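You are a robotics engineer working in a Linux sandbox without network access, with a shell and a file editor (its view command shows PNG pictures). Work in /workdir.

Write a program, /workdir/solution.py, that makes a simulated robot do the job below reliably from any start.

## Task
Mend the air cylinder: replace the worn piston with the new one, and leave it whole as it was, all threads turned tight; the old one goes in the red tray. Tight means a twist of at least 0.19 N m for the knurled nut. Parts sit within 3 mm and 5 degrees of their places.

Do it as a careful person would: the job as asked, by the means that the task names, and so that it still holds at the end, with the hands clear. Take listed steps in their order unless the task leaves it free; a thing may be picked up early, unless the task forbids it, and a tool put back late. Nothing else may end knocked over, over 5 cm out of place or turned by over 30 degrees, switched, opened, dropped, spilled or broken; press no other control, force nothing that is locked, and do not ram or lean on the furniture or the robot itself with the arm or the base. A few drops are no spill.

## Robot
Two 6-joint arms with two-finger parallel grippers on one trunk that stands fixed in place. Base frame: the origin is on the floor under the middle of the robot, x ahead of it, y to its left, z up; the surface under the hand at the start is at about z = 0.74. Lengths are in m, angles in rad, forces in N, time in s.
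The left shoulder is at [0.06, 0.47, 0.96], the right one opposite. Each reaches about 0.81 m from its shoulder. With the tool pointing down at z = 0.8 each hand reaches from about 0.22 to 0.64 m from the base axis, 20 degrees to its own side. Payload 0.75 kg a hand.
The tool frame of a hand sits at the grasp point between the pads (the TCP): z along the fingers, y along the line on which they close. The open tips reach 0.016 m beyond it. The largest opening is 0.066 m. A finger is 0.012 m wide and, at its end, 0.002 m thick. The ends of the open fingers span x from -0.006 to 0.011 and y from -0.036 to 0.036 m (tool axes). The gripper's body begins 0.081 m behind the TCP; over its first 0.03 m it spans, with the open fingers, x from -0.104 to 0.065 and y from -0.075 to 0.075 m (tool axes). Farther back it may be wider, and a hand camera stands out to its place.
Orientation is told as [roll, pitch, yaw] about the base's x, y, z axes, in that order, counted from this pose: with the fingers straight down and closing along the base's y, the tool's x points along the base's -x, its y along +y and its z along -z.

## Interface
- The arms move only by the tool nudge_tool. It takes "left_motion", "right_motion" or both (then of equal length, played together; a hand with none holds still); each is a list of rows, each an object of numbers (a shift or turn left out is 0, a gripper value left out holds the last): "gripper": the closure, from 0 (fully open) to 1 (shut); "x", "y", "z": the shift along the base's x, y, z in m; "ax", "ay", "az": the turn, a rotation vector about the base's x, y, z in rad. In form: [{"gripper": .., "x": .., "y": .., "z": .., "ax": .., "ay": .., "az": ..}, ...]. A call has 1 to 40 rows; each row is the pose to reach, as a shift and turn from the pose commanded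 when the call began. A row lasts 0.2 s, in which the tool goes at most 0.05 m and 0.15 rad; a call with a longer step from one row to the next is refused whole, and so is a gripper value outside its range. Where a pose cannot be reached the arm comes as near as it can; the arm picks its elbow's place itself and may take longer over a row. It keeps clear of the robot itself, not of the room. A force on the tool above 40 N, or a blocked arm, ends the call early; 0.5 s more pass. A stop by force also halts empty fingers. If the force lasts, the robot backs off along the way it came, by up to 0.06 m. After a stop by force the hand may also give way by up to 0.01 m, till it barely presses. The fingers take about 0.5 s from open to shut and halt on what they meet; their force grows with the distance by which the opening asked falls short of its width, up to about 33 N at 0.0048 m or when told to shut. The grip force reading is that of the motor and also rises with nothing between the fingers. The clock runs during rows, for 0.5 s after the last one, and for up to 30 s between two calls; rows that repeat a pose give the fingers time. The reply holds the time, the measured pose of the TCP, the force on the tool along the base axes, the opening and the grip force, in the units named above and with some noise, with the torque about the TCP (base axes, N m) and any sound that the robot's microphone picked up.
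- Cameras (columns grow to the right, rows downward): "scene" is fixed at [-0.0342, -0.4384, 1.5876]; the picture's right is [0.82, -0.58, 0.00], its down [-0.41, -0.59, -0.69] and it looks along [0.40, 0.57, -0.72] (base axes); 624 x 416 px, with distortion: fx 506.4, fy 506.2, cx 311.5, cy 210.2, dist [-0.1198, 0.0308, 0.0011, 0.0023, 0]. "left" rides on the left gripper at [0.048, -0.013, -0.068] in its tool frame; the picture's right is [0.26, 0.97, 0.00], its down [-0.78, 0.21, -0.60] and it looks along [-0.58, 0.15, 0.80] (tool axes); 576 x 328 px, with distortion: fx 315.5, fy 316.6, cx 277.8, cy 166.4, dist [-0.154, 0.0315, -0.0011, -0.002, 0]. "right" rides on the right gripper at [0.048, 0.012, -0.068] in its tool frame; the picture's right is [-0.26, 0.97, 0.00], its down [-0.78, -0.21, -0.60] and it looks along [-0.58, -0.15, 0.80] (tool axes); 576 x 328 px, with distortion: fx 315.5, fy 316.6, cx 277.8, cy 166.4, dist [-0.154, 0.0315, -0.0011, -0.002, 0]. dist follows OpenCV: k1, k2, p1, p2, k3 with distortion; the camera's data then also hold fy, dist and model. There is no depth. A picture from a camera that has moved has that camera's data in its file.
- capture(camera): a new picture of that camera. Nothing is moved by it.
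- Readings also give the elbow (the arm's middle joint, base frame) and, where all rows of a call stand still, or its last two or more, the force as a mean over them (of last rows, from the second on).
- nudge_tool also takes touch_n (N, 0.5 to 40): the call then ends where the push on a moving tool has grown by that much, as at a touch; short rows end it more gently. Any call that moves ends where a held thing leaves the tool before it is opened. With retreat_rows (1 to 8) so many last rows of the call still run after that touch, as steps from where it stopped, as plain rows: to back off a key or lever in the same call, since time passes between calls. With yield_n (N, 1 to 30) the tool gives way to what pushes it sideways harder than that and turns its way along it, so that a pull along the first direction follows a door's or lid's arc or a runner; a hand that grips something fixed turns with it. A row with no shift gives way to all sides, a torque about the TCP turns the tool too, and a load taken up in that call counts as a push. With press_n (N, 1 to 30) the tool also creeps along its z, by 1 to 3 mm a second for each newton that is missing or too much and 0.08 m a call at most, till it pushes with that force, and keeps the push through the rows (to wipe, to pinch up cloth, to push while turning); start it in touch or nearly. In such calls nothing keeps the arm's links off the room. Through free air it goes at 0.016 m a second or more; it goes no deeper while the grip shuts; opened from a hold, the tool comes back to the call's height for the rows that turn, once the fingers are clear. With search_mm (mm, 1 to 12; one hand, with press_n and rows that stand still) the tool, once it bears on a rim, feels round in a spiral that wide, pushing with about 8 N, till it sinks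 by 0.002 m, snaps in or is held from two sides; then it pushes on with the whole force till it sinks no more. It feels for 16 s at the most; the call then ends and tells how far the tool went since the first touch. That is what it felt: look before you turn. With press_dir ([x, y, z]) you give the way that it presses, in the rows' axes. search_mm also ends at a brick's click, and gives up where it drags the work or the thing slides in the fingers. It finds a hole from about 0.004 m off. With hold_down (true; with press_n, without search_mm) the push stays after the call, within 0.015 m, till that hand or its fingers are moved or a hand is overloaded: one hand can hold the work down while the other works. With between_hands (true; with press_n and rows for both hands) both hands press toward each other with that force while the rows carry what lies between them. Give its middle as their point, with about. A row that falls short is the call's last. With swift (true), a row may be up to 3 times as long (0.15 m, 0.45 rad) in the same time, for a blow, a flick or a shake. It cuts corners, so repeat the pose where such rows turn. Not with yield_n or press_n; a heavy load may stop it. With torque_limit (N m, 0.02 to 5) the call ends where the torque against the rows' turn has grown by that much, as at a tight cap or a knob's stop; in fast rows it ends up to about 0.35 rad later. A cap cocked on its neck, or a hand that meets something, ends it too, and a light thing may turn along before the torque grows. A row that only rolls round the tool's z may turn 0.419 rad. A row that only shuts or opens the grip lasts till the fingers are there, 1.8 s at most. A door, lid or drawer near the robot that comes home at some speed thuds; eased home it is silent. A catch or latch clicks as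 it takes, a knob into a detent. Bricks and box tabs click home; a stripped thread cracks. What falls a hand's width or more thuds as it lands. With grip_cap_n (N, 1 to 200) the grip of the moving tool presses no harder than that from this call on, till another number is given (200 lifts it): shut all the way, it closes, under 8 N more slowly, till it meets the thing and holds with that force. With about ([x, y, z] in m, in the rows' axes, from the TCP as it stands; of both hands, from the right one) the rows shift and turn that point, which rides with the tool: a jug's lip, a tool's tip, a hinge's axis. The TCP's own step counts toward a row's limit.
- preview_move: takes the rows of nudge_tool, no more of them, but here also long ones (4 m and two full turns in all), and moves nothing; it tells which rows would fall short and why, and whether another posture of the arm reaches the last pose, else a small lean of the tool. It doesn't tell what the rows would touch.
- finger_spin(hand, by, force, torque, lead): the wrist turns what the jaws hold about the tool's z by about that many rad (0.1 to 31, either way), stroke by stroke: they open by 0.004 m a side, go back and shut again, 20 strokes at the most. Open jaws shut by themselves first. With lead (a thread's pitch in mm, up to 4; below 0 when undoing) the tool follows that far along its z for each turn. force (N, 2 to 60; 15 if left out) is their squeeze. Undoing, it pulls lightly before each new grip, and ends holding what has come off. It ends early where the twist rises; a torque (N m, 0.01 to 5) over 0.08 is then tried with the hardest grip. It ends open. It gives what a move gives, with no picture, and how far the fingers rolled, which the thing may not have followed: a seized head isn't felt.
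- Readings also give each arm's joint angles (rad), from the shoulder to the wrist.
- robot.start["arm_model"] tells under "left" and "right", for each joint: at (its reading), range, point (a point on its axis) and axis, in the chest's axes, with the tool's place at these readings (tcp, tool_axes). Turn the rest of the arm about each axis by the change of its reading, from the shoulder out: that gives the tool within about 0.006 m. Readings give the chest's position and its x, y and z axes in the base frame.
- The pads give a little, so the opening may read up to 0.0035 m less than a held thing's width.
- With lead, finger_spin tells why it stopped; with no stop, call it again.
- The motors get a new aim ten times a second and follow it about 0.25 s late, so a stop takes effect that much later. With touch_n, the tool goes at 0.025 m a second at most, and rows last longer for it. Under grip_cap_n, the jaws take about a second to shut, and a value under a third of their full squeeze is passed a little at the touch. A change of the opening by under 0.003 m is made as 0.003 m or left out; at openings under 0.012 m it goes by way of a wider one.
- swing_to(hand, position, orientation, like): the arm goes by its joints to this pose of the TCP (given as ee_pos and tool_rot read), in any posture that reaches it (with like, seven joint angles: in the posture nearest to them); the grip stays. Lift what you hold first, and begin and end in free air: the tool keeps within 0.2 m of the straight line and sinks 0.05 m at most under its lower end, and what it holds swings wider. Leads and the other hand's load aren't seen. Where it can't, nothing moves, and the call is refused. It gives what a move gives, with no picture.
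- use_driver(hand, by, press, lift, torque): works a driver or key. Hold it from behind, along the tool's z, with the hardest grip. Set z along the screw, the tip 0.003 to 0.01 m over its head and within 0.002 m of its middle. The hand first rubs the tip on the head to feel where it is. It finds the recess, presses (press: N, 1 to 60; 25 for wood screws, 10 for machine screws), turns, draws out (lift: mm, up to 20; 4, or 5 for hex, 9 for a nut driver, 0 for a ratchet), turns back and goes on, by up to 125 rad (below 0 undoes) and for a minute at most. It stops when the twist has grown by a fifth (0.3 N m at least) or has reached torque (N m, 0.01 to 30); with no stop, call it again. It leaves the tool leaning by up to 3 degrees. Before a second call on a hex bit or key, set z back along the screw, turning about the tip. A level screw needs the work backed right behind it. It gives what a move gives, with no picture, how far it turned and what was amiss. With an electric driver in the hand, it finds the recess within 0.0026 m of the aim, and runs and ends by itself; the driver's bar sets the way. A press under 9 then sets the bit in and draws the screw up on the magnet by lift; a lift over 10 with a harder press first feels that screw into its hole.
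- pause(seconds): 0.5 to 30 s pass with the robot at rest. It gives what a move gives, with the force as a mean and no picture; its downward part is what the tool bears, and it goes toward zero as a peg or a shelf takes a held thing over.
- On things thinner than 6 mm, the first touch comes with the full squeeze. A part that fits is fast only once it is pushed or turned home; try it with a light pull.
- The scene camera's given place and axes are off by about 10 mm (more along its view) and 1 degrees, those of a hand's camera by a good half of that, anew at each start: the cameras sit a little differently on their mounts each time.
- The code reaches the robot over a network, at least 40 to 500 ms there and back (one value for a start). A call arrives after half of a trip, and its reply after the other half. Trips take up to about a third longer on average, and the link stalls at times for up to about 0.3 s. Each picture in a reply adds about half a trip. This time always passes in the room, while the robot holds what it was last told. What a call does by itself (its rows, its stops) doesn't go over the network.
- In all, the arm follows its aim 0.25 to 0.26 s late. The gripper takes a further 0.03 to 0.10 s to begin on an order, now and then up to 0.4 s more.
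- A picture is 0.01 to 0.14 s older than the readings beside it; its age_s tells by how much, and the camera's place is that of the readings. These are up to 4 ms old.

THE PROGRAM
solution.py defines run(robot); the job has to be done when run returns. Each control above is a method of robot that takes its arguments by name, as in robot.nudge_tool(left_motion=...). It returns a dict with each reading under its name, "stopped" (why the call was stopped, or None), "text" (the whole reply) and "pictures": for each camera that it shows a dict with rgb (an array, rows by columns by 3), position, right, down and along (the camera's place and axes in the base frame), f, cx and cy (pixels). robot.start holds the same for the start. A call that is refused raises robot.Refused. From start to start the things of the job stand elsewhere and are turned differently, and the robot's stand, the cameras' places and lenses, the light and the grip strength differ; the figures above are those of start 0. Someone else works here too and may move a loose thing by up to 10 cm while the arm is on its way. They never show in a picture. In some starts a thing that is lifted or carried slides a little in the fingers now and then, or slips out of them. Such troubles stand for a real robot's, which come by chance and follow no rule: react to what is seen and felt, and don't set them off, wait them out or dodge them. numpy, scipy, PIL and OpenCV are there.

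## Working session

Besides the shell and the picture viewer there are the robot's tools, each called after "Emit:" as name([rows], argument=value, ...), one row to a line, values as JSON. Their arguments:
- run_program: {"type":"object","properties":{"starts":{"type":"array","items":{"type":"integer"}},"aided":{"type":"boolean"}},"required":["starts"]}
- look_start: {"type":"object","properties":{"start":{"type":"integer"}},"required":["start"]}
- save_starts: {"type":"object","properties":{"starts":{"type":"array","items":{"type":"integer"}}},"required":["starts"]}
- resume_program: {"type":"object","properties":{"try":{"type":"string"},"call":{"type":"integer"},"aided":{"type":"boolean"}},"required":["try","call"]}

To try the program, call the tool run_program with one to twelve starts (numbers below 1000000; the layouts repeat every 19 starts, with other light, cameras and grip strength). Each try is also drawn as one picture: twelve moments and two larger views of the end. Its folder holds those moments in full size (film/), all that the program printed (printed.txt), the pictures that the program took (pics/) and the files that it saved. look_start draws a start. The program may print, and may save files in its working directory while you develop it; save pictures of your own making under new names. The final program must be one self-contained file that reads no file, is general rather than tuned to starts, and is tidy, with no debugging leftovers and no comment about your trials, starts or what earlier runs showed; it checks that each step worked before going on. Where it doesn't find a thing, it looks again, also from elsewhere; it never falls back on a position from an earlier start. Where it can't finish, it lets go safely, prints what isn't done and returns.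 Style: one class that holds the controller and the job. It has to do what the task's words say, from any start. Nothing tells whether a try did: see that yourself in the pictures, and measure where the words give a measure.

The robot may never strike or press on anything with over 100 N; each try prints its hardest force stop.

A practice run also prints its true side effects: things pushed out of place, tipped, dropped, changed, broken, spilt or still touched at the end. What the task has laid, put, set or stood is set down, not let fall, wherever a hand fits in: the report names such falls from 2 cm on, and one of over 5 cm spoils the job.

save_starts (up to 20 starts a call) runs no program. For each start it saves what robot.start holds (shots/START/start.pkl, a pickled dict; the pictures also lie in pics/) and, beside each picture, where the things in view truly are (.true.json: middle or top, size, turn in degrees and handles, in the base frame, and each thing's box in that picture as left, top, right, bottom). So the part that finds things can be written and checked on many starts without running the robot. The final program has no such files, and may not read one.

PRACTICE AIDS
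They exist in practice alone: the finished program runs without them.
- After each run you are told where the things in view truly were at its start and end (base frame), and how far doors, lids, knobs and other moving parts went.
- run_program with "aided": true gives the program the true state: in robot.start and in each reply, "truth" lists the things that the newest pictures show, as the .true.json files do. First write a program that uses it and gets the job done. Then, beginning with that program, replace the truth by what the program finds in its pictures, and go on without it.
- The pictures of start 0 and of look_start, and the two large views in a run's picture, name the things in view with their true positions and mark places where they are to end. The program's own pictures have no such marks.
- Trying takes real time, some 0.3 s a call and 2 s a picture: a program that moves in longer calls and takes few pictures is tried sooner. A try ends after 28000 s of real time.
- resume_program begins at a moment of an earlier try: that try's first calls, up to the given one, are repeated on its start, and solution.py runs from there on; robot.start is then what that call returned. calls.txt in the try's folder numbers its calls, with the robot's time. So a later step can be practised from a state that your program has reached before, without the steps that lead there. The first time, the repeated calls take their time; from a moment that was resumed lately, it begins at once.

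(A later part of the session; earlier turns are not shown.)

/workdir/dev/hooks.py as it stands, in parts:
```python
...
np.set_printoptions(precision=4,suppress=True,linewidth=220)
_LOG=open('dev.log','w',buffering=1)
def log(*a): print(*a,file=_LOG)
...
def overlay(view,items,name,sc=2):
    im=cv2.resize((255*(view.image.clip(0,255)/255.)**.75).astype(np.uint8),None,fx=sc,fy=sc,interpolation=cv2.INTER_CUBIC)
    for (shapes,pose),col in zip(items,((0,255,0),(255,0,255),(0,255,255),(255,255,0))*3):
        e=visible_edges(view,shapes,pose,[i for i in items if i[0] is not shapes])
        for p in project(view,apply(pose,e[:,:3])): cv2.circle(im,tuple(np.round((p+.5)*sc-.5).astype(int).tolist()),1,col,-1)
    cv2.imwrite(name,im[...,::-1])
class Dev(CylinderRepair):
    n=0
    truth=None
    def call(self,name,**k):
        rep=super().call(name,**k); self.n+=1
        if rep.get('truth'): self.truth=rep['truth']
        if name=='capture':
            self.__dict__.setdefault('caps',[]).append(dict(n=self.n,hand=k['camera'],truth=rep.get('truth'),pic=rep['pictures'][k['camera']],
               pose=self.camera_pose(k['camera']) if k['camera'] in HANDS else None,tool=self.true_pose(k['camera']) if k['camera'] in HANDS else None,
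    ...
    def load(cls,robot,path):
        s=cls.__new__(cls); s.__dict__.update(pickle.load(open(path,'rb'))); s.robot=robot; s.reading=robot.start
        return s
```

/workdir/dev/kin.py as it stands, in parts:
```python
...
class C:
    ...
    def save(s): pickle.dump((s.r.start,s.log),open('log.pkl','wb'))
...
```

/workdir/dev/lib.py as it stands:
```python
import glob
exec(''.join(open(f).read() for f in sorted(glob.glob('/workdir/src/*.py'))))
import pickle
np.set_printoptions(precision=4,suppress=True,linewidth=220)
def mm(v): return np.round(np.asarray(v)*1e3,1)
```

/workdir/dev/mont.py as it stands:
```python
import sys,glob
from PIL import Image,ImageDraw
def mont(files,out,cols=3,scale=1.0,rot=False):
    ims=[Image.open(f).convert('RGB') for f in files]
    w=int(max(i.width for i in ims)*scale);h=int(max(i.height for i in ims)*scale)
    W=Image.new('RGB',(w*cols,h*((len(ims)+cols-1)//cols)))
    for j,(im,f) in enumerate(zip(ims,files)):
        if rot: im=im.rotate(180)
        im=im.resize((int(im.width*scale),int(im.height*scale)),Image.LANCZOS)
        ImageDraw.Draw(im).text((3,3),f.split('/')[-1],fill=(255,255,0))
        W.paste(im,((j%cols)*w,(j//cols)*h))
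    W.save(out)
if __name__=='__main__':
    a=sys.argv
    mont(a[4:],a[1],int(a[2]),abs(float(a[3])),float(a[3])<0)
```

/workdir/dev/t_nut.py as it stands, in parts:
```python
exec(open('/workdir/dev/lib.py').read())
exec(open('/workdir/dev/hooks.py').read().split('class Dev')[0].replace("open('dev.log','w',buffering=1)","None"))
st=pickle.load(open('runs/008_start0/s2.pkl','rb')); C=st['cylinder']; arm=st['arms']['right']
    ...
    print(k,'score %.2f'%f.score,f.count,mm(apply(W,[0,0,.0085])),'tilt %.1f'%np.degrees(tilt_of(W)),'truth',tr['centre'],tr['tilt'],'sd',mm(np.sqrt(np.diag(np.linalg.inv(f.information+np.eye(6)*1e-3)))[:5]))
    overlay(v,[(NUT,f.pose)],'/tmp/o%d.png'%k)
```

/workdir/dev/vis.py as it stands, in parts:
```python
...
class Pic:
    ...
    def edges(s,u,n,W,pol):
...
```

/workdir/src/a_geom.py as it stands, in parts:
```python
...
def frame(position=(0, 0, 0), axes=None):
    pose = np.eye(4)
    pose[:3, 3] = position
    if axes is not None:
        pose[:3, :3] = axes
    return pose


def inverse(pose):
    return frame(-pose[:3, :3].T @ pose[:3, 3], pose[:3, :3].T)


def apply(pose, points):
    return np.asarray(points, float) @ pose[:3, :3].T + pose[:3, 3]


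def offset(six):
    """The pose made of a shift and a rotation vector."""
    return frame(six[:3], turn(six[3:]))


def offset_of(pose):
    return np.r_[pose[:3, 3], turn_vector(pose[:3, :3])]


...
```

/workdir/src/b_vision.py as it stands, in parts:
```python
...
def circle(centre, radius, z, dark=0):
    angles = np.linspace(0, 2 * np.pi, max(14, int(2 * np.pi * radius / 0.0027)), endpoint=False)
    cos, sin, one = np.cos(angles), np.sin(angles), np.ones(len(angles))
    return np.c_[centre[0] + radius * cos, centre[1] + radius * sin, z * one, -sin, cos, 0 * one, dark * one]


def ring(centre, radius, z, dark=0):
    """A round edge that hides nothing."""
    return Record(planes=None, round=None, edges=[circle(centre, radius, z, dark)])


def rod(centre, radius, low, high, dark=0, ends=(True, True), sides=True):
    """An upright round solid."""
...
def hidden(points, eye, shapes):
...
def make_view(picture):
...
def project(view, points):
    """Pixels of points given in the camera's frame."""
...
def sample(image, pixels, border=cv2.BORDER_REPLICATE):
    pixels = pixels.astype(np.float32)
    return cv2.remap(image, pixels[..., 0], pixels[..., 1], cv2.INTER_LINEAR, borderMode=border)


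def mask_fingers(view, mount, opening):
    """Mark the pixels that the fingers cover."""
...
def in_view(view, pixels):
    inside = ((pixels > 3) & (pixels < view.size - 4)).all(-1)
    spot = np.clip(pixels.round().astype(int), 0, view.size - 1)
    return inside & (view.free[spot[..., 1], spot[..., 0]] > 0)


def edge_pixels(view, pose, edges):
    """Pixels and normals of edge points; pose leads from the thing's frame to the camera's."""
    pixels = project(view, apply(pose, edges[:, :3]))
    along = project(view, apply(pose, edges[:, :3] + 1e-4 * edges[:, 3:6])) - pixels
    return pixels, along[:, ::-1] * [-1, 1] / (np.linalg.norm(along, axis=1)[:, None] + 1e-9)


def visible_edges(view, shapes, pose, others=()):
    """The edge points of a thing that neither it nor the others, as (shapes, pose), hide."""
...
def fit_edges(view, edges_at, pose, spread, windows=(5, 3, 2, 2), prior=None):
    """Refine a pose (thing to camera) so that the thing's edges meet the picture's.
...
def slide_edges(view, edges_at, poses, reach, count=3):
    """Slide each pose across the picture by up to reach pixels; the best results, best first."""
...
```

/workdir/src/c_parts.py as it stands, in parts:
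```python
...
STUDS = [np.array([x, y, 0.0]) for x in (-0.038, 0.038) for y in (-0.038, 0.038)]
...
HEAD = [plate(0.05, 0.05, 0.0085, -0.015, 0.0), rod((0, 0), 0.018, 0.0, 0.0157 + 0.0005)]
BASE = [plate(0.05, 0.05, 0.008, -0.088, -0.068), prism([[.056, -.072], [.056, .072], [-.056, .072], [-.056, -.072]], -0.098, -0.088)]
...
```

View /tmp/m.png

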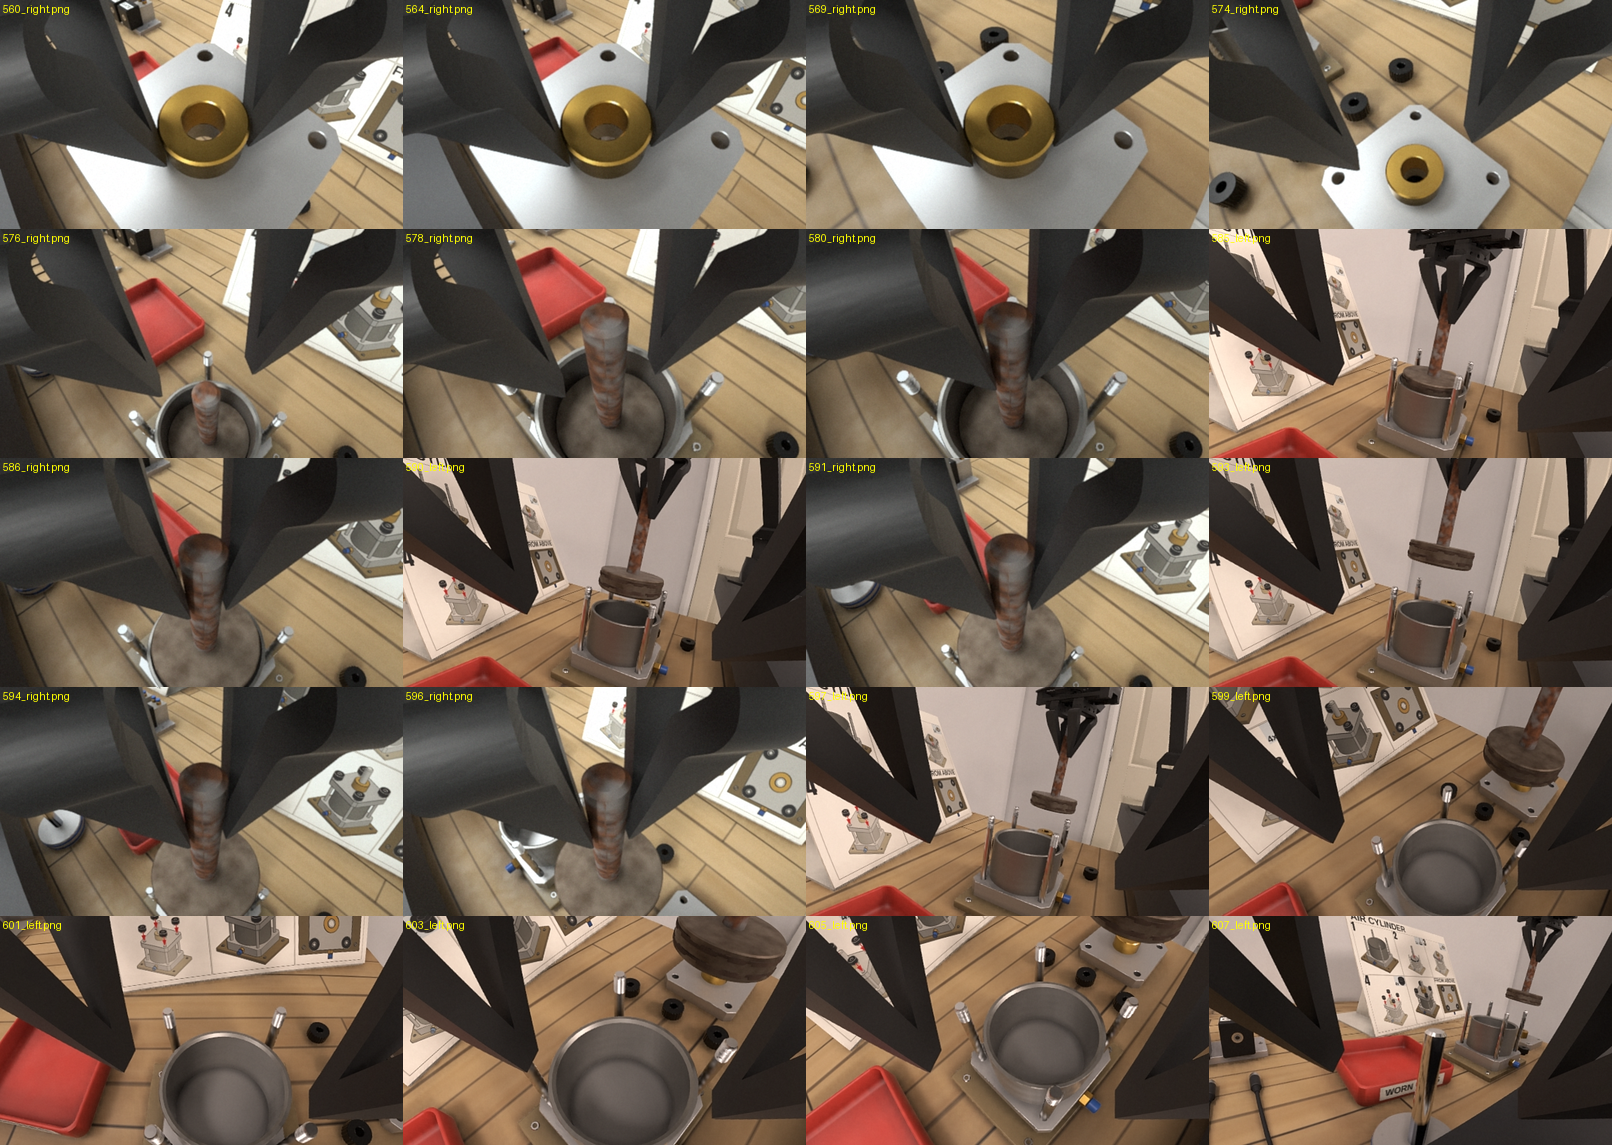

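```bash
cd /workdir; ls runs/014_start0/film; python3 dev/mont.py /tmp/m.png 2 1 $(ls runs/014_start0/film/*.png | tail -4); python3 - <<'E'
exec(open('dev/lib.py').read())
caps=pickle.load(open('runs/014_start0/caps.pkl','rb'))
for c in caps[-6:]: print(c['n'],c['hand'],mm(c['tool'][:3,3]),c['tool'][:3,2].round(3),c['tool'][:3,0].round(2))
E
```

```text
00_937s.png
01_937s.png
02_987s.png
03_987s.png
04_987s.png
05_1004s.png
06_1004s.png
07_1058s.png
08_1058s.png
09_1058s.png
10_1089s.png
11_1089s.png
537 left [276.6 186.9 903.3] [ 0.156 -0.675 -0.721] [-0.15  0.71 -0.69]
539 left [312.2  35.6 932.1] [ 0.047 -0.081 -0.996] [-0.52  0.85 -0.09]
541 left [301.8  -2.6 903.9] [-0.002  0.006 -1.   ] [-0.96  0.26  0.  ]
543 left [313.6   8.3 885.2] [-0.004 -0.001 -1.   ] [-0.48  0.88  0.  ]
545 left [300.4  38.4 899. ] [-0.069  0.117 -0.991] [-0.49  0.86  0.14]
547 left [171.8 322.4 885.9] [ 0.362 -0.457 -0.812] [-0.5   0.64 -0.58]
```

View /tmp/m.png

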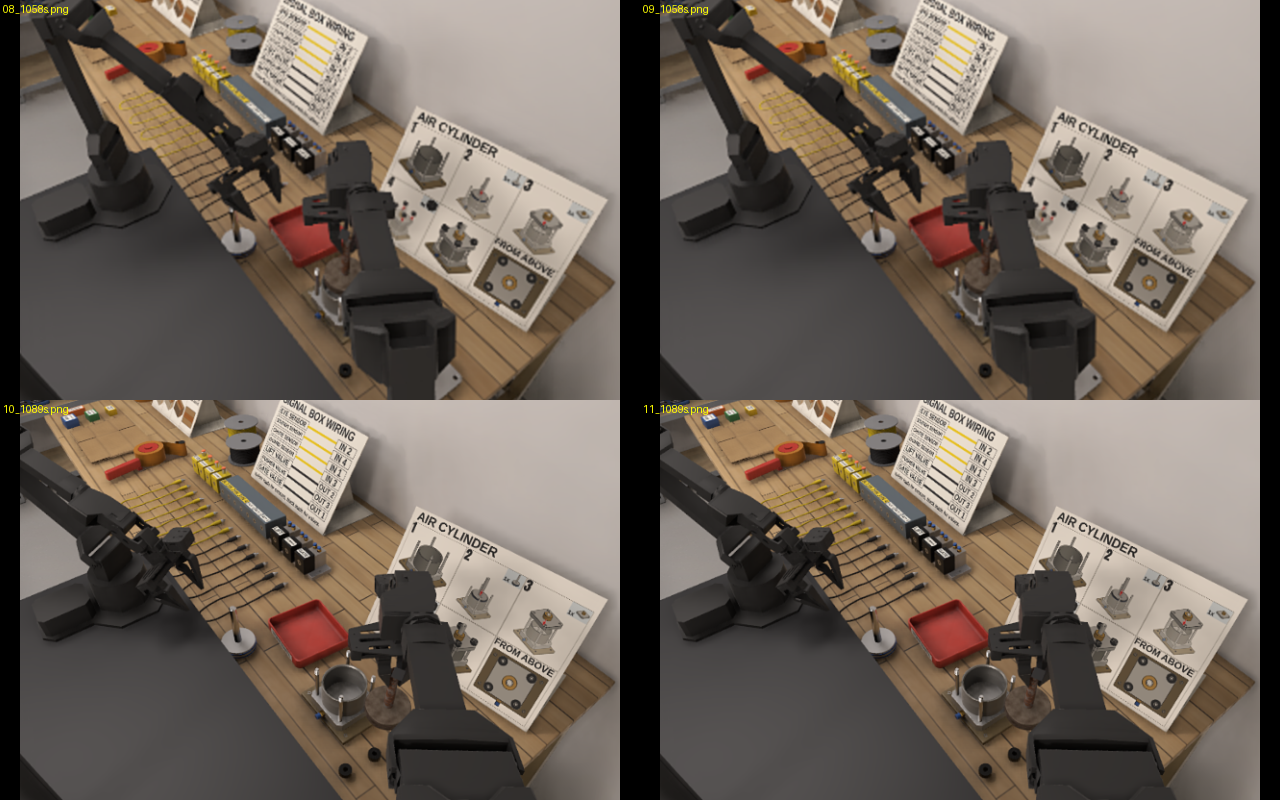

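```bash
cd /workdir/runs/014_start0/pics; python3 - <<'E'
from PIL import Image
def cr(f,b,s):
    im=Image.open(f).convert('RGB').rotate(180).crop(b).point(lambda v:int(255*(v/255)**0.7)); return im.resize((int(im.width*s),int(im.height*s)),Image.BICUBIC)
W=Image.new('RGB',(1600,1100))
W.paste(cr('603_left.png',(170,60,490,328),2.4),(0,0))
W.paste(cr('593_left.png',(250,90,430,310),3),(780,0))
W.paste(cr('560_right.png',(200,50,500,260),2.1),(0,650))
W.paste(cr('607_left.png',(230,150,420,328),2.4),(640,665))
W.paste(cr('594_right.png',(30,150,150,260),4),(1110,660))
W.save('/tmp/m.png')
E
```

```text
(no output)
```

View /tmp/m.png

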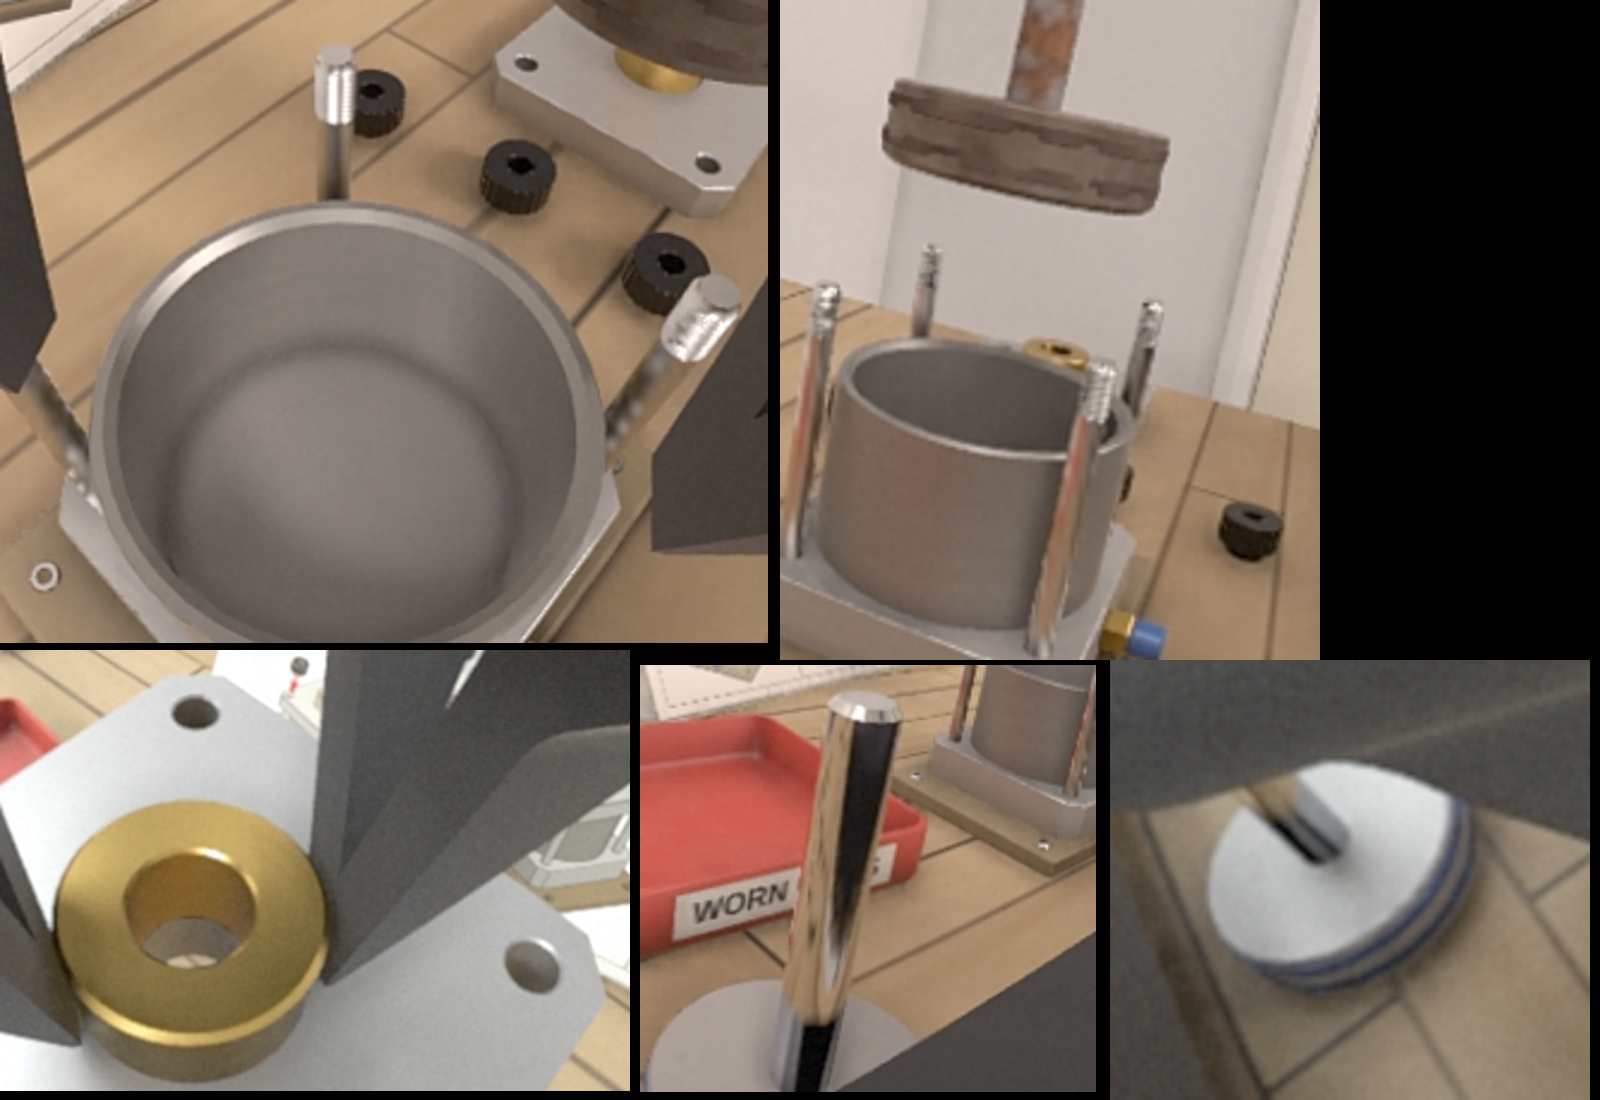

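```bash
cd /workdir; cat > dev/t_geo.py <<'E'
exec(open('/workdir/dev/lib.py').read())
exec(open('/workdir/dev/hooks.py').read().split('class Dev')[0].replace("open('dev.log','w',buffering=1)","None"))
caps={c['n']:c for c in pickle.load(open('runs/014_start0/caps.pkl','rb'))}
C=frame((.326,-.01,.838))
def mk(c):
    v=make_view(c['pic']); v.pose=c['pose']; mask_fingers(v,inverse(c['tool'])@c['pose'],c['opening']); return v
def strength(v,pose,edges,shapes):
    e=edges[in_view(v,project(v,apply(pose,edges[:,:3])))]
    e=e[~hidden(e[:,:3],inverse(pose)[:3,3],shapes)]
    if len(e)<4: return np.nan
    px,n=edge_pixels(v,pose,e)
    a=sample(v.image,(px+.5*n)[None])[0];b=sample(v.image,(px-.5*n)[None])[0]
    return np.sqrt(np.sqrt(((a-b)**2).mean(1))).mean()
if __name__=='__main__':
  S=BASE+[rod((0,0),.045,-.068,-.015)]+[rod(s[:2],.004,-.068,.014) for s in STUDS]
  V=[]
  for n in (529+2,537,539,541,543,545):
    if n not in caps or caps[n]['hand']!='left': continue
    v=mk(caps[n]); P=inverse(v.pose)@C
    f=fit_edges(v,lambda p:visible_edges(v,S,p),P,[.002]*3+[.01]*3,(4,3,2,2))
    print(n,f.score,f.count,mm(offset_of(inverse(P)@f.pose))); V.append((v,f.pose)); overlay(v,[(S,f.pose)],'/tmp/o%d.png'%n)
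  rs=np.arange(.037,.0485,.0005)
  print('    ',*['%4.1f'%(r*1e3) for r in rs])
  for z in np.arange(-.02,-.0125,.001):
    print('%4.0f'%(z*1e3),*['%4.1f'%np.nanmean([strength(v,p,circle((0,0),r,z),S[3:]) for v,p in V]) for r in rs])
  rs=np.arange(.0025,.0055,.00025)
  print('    ',*['%4.1f'%(r*1e3) for r in rs])
  for z in np.arange(.009,.0165,.0005):
    print('%4.1f'%(z*1e3),*['%4.1f'%np.nanmean([strength(v,p,np.concatenate([circle(s[:2],r,z) for s in STUDS]),[]) for v,p in V]) for r in rs])
E
python3 dev/t_geo.py; python3 dev/mont.py /tmp/m.png 2 -0.7 /tmp/o5{37,39,41,43}.png
```

```text
537 0.42131147540983604 257 [-0.2 -3.4 -0.5 11.3  3.2 10.6]
539 0.7122507122507122 250 [-0.1 -0.2 -2.  -2.4 14.  -9.7]
541 0.6444444444444445 203 [ 0.1 -0.4 -2.6 -2.7 13.  -7.2]
543 0.7292418772563177 202 [ 0.3 -0.7 -1.6  0.4 15.6 -4.7]
545 0.7258883248730964 429 [-0.2  0.2 -2.2 -0.9 18.5 -7.7]
     37.0 37.5 38.0 38.5 39.0 39.5 40.0 40.5 41.0 41.5 42.0 42.5 43.0 43.5 44.0 44.5 45.0 45.5 46.0 46.5 47.0 47.5 48.0 48.5
 -20  0.9  0.9  0.9  0.9  0.9  1.0  1.2  1.5  1.8  2.1  2.4  2.5  2.3  1.9  1.7  1.6  1.9  2.2  2.5  2.5  2.4  2.1  2.1  2.1
 -19  1.0  1.0  0.9  0.9  1.0  1.1  1.4  1.8  2.3  2.7  2.6  2.2  1.8  1.5  1.6  2.0  2.4  2.6  2.5  2.3  2.1  2.1  2.1  2.0
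 -18  1.1  1.1  1.0  1.0  1.0  1.4  1.9  2.5  2.8  2.7  2.2  1.7  1.5  1.8  2.2  2.6  2.8  2.6  2.3  2.3  2.3  2.1  2.0  1.8
 -17  1.1  1.1  1.1  1.1  1.3  1.9  2.8  3.0  2.6  2.2  1.8  1.7  2.0  2.5  2.7  2.8  2.7  2.5  2.5  2.4  2.1  1.9  1.8  1.7
 -16  1.2  1.2  1.2  1.4  1.9  2.7  3.1  2.7  1.9  1.7  2.1  2.5  2.7  2.9  2.7  2.7  2.8  2.7  2.4  2.1  1.8  1.7  1.7  1.7
 -15  1.2  1.4  1.6  2.1  2.6  3.0  2.7  2.0  1.5  2.0  2.9  3.2  2.7  2.5  2.6  2.9  2.9  2.4  2.0  1.8  1.7  1.6  1.6  1.6
 -14  1.4  1.7  2.2  2.5  2.6  2.4  2.0  1.7  1.9  2.6  3.3  3.0  2.3  2.2  2.9  2.8  2.4  2.0  1.7  1.6  1.6  1.7  1.7  1.8
 -13  1.8  2.2  2.4  2.3  2.1  1.8  1.8  2.1  2.4  2.7  2.9  2.5  2.3  2.5  2.6  2.4  2.0  1.9  1.8  1.7  1.7  1.7  1.7  1.8
      2.5  2.8  3.0  3.2  3.5  3.7  4.0  4.2  4.5  4.7  5.0  5.2
 9.0  2.9  3.0  3.0  3.0  3.0  3.0  3.2  3.2  3.0  2.8  2.5  2.4
 9.5  2.9  3.0  3.0  2.9  2.9  3.0  3.1  3.1  3.0  2.8  2.5  2.4
10.0  2.7  2.8  2.8  2.8  2.8  2.9  3.1  3.1  3.0  2.7  2.5  2.3
10.5  2.5  2.6  2.7  2.8  2.8  2.9  3.0  3.1  2.9  2.6  2.5  2.4
11.0  2.5  2.6  2.7  2.8  2.8  2.9  2.9  2.9  2.7  2.6  2.4  2.4
11.5  2.3  2.5  2.6  2.6  2.6  2.7  2.8  2.9  2.8  2.6  2.4  2.4
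12.0  2.5  2.5  2.4  2.6  2.6  2.6  2.8  2.9  2.9  2.7  2.5  2.4
12.5  2.6  2.5  2.4  2.4  2.5  2.6  2.8  2.9  2.9  2.7  2.6  2.4
13.0  2.7  2.6  2.6  2.5  2.5  2.6  2.9  3.0  3.0  2.8  2.5  2.4
13.5  2.6  2.7  2.7  2.7  2.7  2.8  3.0  3.1  3.0  2.8  2.6  2.4
14.0  2.5  2.6  2.8  2.9  3.0  3.1  3.2  3.1  2.9  2.7  2.5  2.3
14.5  2.4  2.6  2.9  3.1  3.2  3.3  3.3  3.1  2.9  2.6  2.5  2.3
15.0  2.4  2.6  3.0  3.2  3.4  3.4  3.2  3.1  2.8  2.5  2.3  2.2
15.5  2.5  2.8  3.0  3.2  3.3  3.2  3.1  2.9  2.7  2.4  2.2  2.0
16.0  2.6  2.9  3.0  3.1  3.0  3.0  2.8  2.7  2.5  2.3  2.1  1.9
16.5  2.6  2.9  3.0  3.0  2.8  2.6  2.5  2.4  2.3  2.1  2.0  1.9
```

View /tmp/m.png

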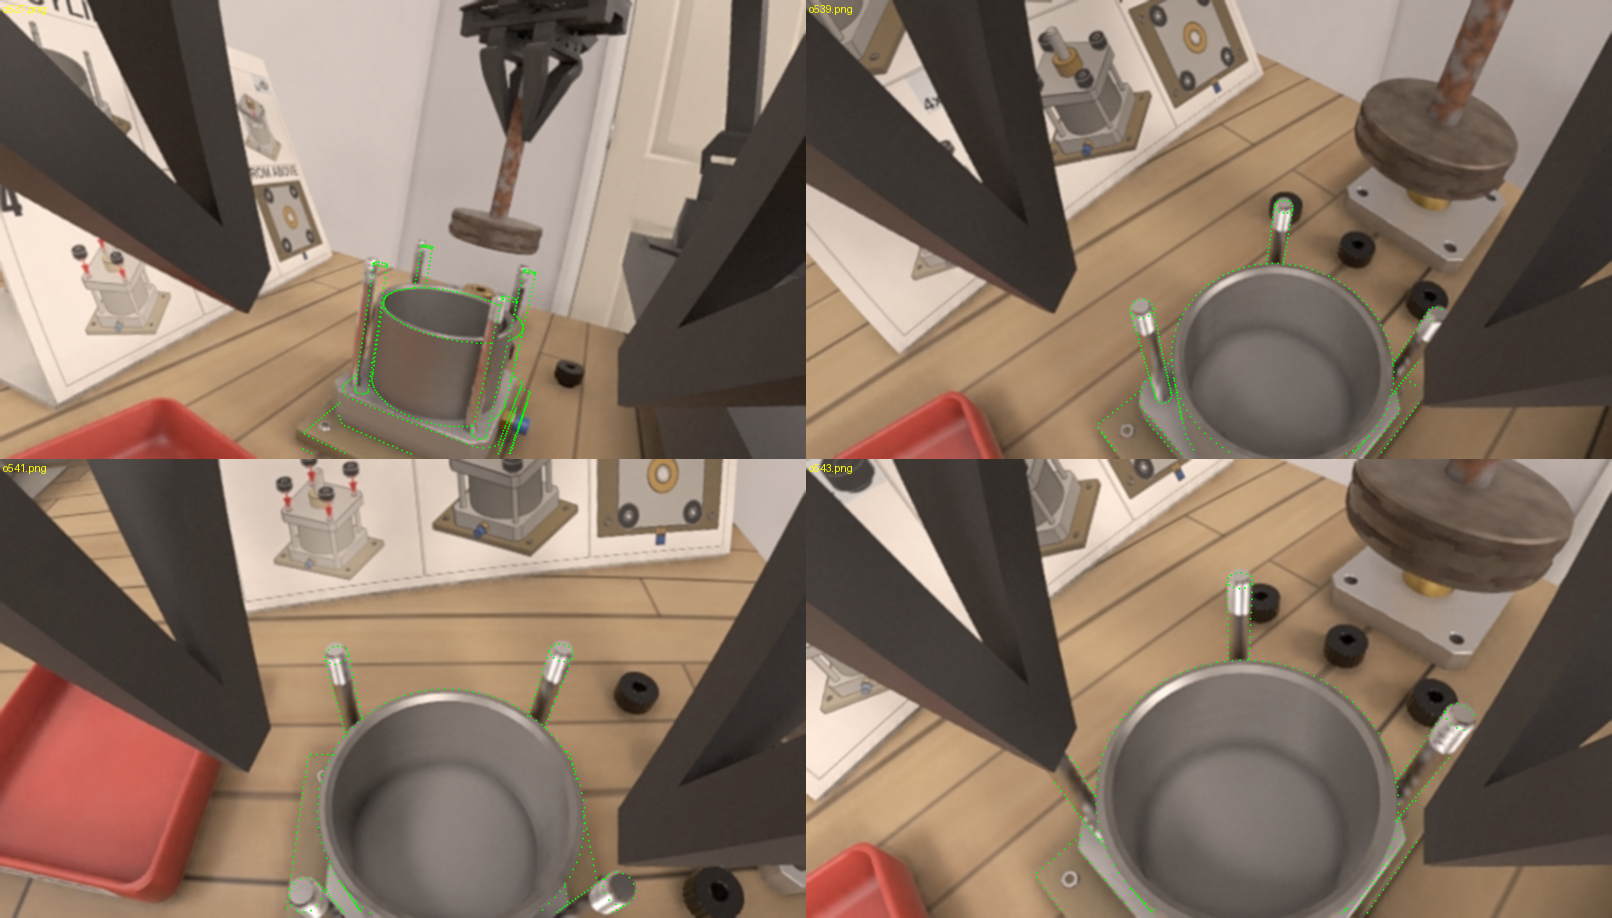

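```bash
cd /workdir; cat > dev/t_geo2.py <<'E'
__name__='x'
exec(open('/workdir/dev/t_geo.py').read())
def truth(c,name):
    return [t for t in c['truth'] if t['name']==name and 'centre' in t][0]
print([ (t['name'],t.get('size')) for t in caps[547]['truth']]); print(truth(caps[539],'worn piston'))
P=[rod((0,0),.0395,.002,.020),rod((0,0),.008,.02,.124)]
V=[]
for n in (533,534,536,539,543):
    c=caps[n]; v=mk(c); t=truth(caps[539 if n>535 else 534],'worn piston'); G=inverse(v.pose)@frame(np.array(t['centre'])-(0,0,.0625))
    ea=lambda p:visible_edges(v,P,p)
    gs=slide_edges(v,ea,[G],20)
    f=max((fit_edges(v,ea,g,[.004]*3+[.04,.04,1e-4],(6,4,3,2,2),G) for g in gs),key=lambda f:f.score)
    print(n,f.score,f.count,mm(offset_of(inverse(G)@f.pose))); V.append((v,f.pose)); overlay(v,[(P,f.pose)],'/tmp/o%d.png'%n)
rs=np.arange(.036,.0415,.0005)
print('    ',*['%4.1f'%(r*1e3) for r in rs])
for z in np.arange(-.003,.025,.001):
    print('%4.0f'%(z*1e3),*['%4.1f'%np.nanmean([strength(v,p,circle((0,0),r,z),[rod((0,0),.035,.001,.018)]+P[1:]) for v,p in V]) for r in rs])
H=HEAD+[ring(s[:2],.005,0) for s in STUDS]+[ring((0,0),.009,.018)]
V=[]
for n in (501,505,510,515):
    c=caps[n]; v=mk(c); t=truth(c,'cylinder head'); G=inverse(v.pose)@frame(np.array(t['centre'])-(0,0,.0015))
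    ea=lambda p:visible_edges(v,H,p)
    gs=slide_edges(v,ea,[G@offset([0,0,0,a*.87,-a*.5,0]) for a in (-.1,0,.1)],20)
    f=max((fit_edges(v,ea,g,[.004]*3+[.06,.06,.03],(8,6,4,3,2,2),G) for g in gs),key=lambda f:f.score)
    print(n,f.score,f.count,mm(offset_of(inverse(G)@f.pose)),t['tilt']); V.append((v,f.pose)); overlay(v,[(H,f.pose)],'/tmp/o%d.png'%n)
rs=np.arange(.0035,.006,.00025)
print('    ',*['%4.2f'%(r*1e3) for r in rs])
print('    ',*['%4.1f'%np.nanmean([strength(v,p,np.concatenate([circle(s[:2],r,0) for s in STUDS]),[]) for v,p in V]) for r in rs])
rs=np.r_[np.arange(.0075,.0105,.00025),np.arange(.016,.019,.00025)]
print('    ',*['%4.1f'%(r*1e3) for r in rs])
for z in np.arange(.015,.02,.0005):
    print('%4.1f'%(z*1e3),*['%4.1f'%np.nanmean([strength(v,p,circle((0,0),r,z),[]) for v,p in V]) for r in rs])
E
python3 dev/t_geo2.py; python3 dev/mont.py /tmp/m.png 3 -0.47 /tmp/o5{33,34,36,39,43,01,05,10,15}.png
```

```text
[('new piston', [0.079, 0.079, 0.125]), ('cylinder head', [0.1, 0.1, 0.034]), ('knurled nut', [0.025, 0.025, 0.017]), ('knurled nut', [0.025, 0.025, 0.017]), ('knurled nut', [0.025, 0.025, 0.017]), ('worn piston', [0.079, 0.079, 0.125]), ('red tray', [0.138, 0.128]), ('black lead', None), ('black lead', None), ('red tray', [0.15, 0.14, 0.03]), ('black plug', [0.013, 0.013, 0.048]), ('black plug', [0.013, 0.013, 0.048]), ('cylinder leaflet', [0.42, 0.193, 0.265])]
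{'name': 'worn piston', 'centre': [0.34, -0.14, 0.91], 'size': [0.079, 0.079, 0.125], 'yaw': -94.0, 'tilt': 3, 'foot_top_z': [0.844, 0.975]}
533 0.8468468468468469 188 [  5.5  -0.2   2.7  -8.7 -44.1   0. ]
534 0.8095238095238095 85 [  0.5   3.1  -0.   42.9 -21.8   0. ]
536 0.3162393162393162 37 [ 0.7  5.4  2.  19.8  8.2 -0. ]
539 0.8201058201058201 155 [  0.6   2.3   0.9  41.6 -16.5   0. ]
543 0.616 77 [-10.7   5.2  -0.6  32.2   3.2  -0. ]
     36.0 36.5 37.0 37.5 38.0 38.5 39.0 39.5 40.0 40.5 41.0 41.5
  -3  2.0  1.9  1.8  1.6  1.4  1.4  1.4  1.3  1.3  1.4  1.4  1.4
  -2  1.8  1.9  1.9  1.8  1.7  1.7  1.5  1.4  1.4  1.4  1.4  1.4
  -1  1.7  1.8  1.8  1.8  1.9  1.9  1.9  1.7  1.6  1.5  1.5  1.4
   0  1.9  1.9  1.9  1.9  2.0  2.0  2.1  2.0  1.9  1.7  1.7  1.6
   1  2.1  2.1  2.1  2.2  2.2  2.4  2.5  2.5  2.4  2.3  2.1  2.1
   2  1.8  1.7  1.8  1.9  2.0  2.2  2.5  2.7  2.8  2.7  2.6  2.5
   3  1.5  1.4  1.3  1.3  1.5  1.6  1.8  2.1  2.4  2.4  2.4  2.4
   4  1.5  1.4  1.3  1.3  1.4  1.5  1.7  2.0  2.2  2.2  2.2  2.2
   5  1.4  1.4  1.4  1.3  1.3  1.4  1.5  1.7  2.0  2.0  2.1  2.0
   6  1.3  1.3  1.3  1.3  1.4  1.5  1.7  1.8  2.0  2.1  2.1  2.0
   7  1.2  1.2  1.1  1.2  1.2  1.4  1.6  1.8  2.0  2.1  2.0  2.0
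   8  1.3  1.2  1.1  1.1  1.1  1.3  1.5  1.7  1.9  2.0  2.0  1.9
   9  1.3  1.3  1.2  1.2  1.2  1.4  1.6  1.7  1.9  1.9  1.8  1.8
  10  1.3  1.2  1.2  1.2  1.3  1.4  1.6  1.8  1.8  1.8  1.8  1.8
  11  1.2  1.2  1.2  1.2  1.3  1.4  1.6  1.7  1.8  1.7  1.6  1.7
  12  1.2  1.1  1.2  1.3  1.3  1.5  1.6  1.8  1.9  1.8  1.7  1.7
  13  1.2  1.2  1.2  1.2  1.3  1.4  1.6  1.8  2.0  1.9  1.8  1.7
  14  1.3  1.3  1.3  1.3  1.3  1.4  1.5  1.7  2.0  2.0  2.0  1.9
  15  1.5  1.4  1.4  1.4  1.4  1.4  1.6  1.8  2.0  2.1  2.1  1.9
  16  1.5  1.4  1.4  1.4  1.4  1.5  1.7  2.0  2.2  2.3  2.2  2.0
  17  1.5  1.4  1.4  1.4  1.4  1.5  1.7  2.0  2.3  2.4  2.2  1.9
  18  1.7  1.7  1.7  1.6  1.6  1.7  1.8  2.2  2.4  2.5  2.2  2.1
  19  1.6  1.6  1.7  1.9  2.1  2.3  2.5  2.7  2.8  2.6  2.3  2.2
  20  1.7  1.8  1.8  2.0  2.3  2.7  3.2  3.4  3.2  2.7  2.2  2.0
  21  1.8  2.0  2.2  2.4  2.7  2.7  2.8  2.7  2.5  2.3  2.1  2.0
  22  2.1  2.0  2.0  2.1  2.2  2.3  2.4  2.3  2.0  1.8  1.7  1.7
  23  1.8  1.7  1.7  1.8  1.9  2.0  2.1  1.9  1.8  1.7  1.7  1.7
  24  1.4  1.4  1.5  1.7  1.8  1.9  1.8  1.6  1.6  1.5  1.5  1.5
501 0.7581699346405228 116 [  0.1   0.1   1.1  70.5 -41.8   3.4] 5
505 0.7647058823529411 117 [  0.6   0.4   1.4  75.7 -44.3   5.4] 5
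510 0.7467532467532467 115 [  1.3  -0.2   1.6  80.6 -52.6   2.1] 6
515 0.8564593301435407 179 [ 0.9  0.2  1.4 -9.6  9.8  4.9] 0
     3.50 3.75 4.00 4.25 4.50 4.75 5.00 5.25 5.50 5.75
      3.2  4.1  5.0  5.7  5.9  5.8  5.5  4.7  3.7  2.6
      7.5  7.8  8.0  8.2  8.5  8.8  9.0  9.3  9.5  9.8 10.0 10.3 10.5 16.0 16.2 16.5 16.8 17.0 17.2 17.5 17.8 18.0 18.3 18.5 18.8
15.0  1.9  2.1  2.2  2.4  2.5  2.6  2.6  2.7  2.7  2.6  2.3  1.9  1.7  1.8  2.0  2.0  1.7  1.6  2.0  2.7  3.0  3.0  2.8  2.8  2.9
15.5  1.8  2.1  2.4  2.7  2.9  3.0  3.1  3.0  2.7  2.4  1.9  1.7  1.6  1.5  1.9  2.1  2.0  1.6  1.8  2.5  3.2  3.6  3.5  3.5  3.5
16.0  1.7  2.2  2.5  3.0  3.5  3.7  3.4  2.9  2.6  2.1  1.9  1.7  1.4  1.3  1.8  2.2  2.4  2.0  1.9  2.5  3.4  4.2  4.4  4.1  3.5
16.5  1.6  2.1  2.8  3.6  4.2  4.1  3.4  2.8  2.4  2.1  1.8  1.4  1.1  1.1  1.5  2.2  2.6  2.5  2.3  2.6  3.7  4.7  4.9  4.2  3.1
17.0  1.6  2.1  3.2  4.2  4.4  4.0  3.3  2.8  2.4  1.9  1.5  1.1  1.0  1.0  1.3  2.0  2.8  3.2  3.1  2.8  3.9  4.7  4.7  3.8  2.6
17.5  2.0  2.7  3.4  4.1  4.1  3.4  3.5  3.0  2.2  1.6  1.1  0.9  0.9  1.1  1.3  2.0  3.1  3.8  3.8  3.5  3.8  4.1  3.9  3.3  2.3
18.0  2.6  3.2  3.5  3.7  3.5  3.7  3.6  2.8  2.0  1.3  1.0  0.9  0.9  1.3  1.6  2.2  3.3  4.2  4.3  3.9  3.2  3.1  3.0  2.9  2.4
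18.5  3.0  3.2  3.1  3.2  3.5  3.6  3.1  2.5  1.8  1.3  1.1  0.9  0.8  1.7  2.0  2.6  3.3  3.9  4.2  3.8  2.8  2.2  2.4  2.6  2.5
19.0  2.9  2.8  2.9  3.0  3.2  3.1  2.7  2.2  1.8  1.5  1.2  1.0  0.9  2.1  2.4  2.7  2.9  3.3  3.8  3.4  2.6  1.9  1.9  2.4  2.6
19.5  2.5  2.7  2.8  2.7  2.7  2.5  2.3  2.0  1.9  1.7  1.4  1.1  0.9  2.4  2.5  2.6  2.5  2.7  3.1  3.0  2.6  2.0  1.7  2.1  2.4
20.0  2.6  2.6  2.6  2.4  2.3  2.2  2.0  1.9  1.8  1.8  1.5  1.3  1.0  2.4  2.3  2.3  2.2  2.3  2.5  2.6  2.6  2.2  1.8  1.8  2.1
```

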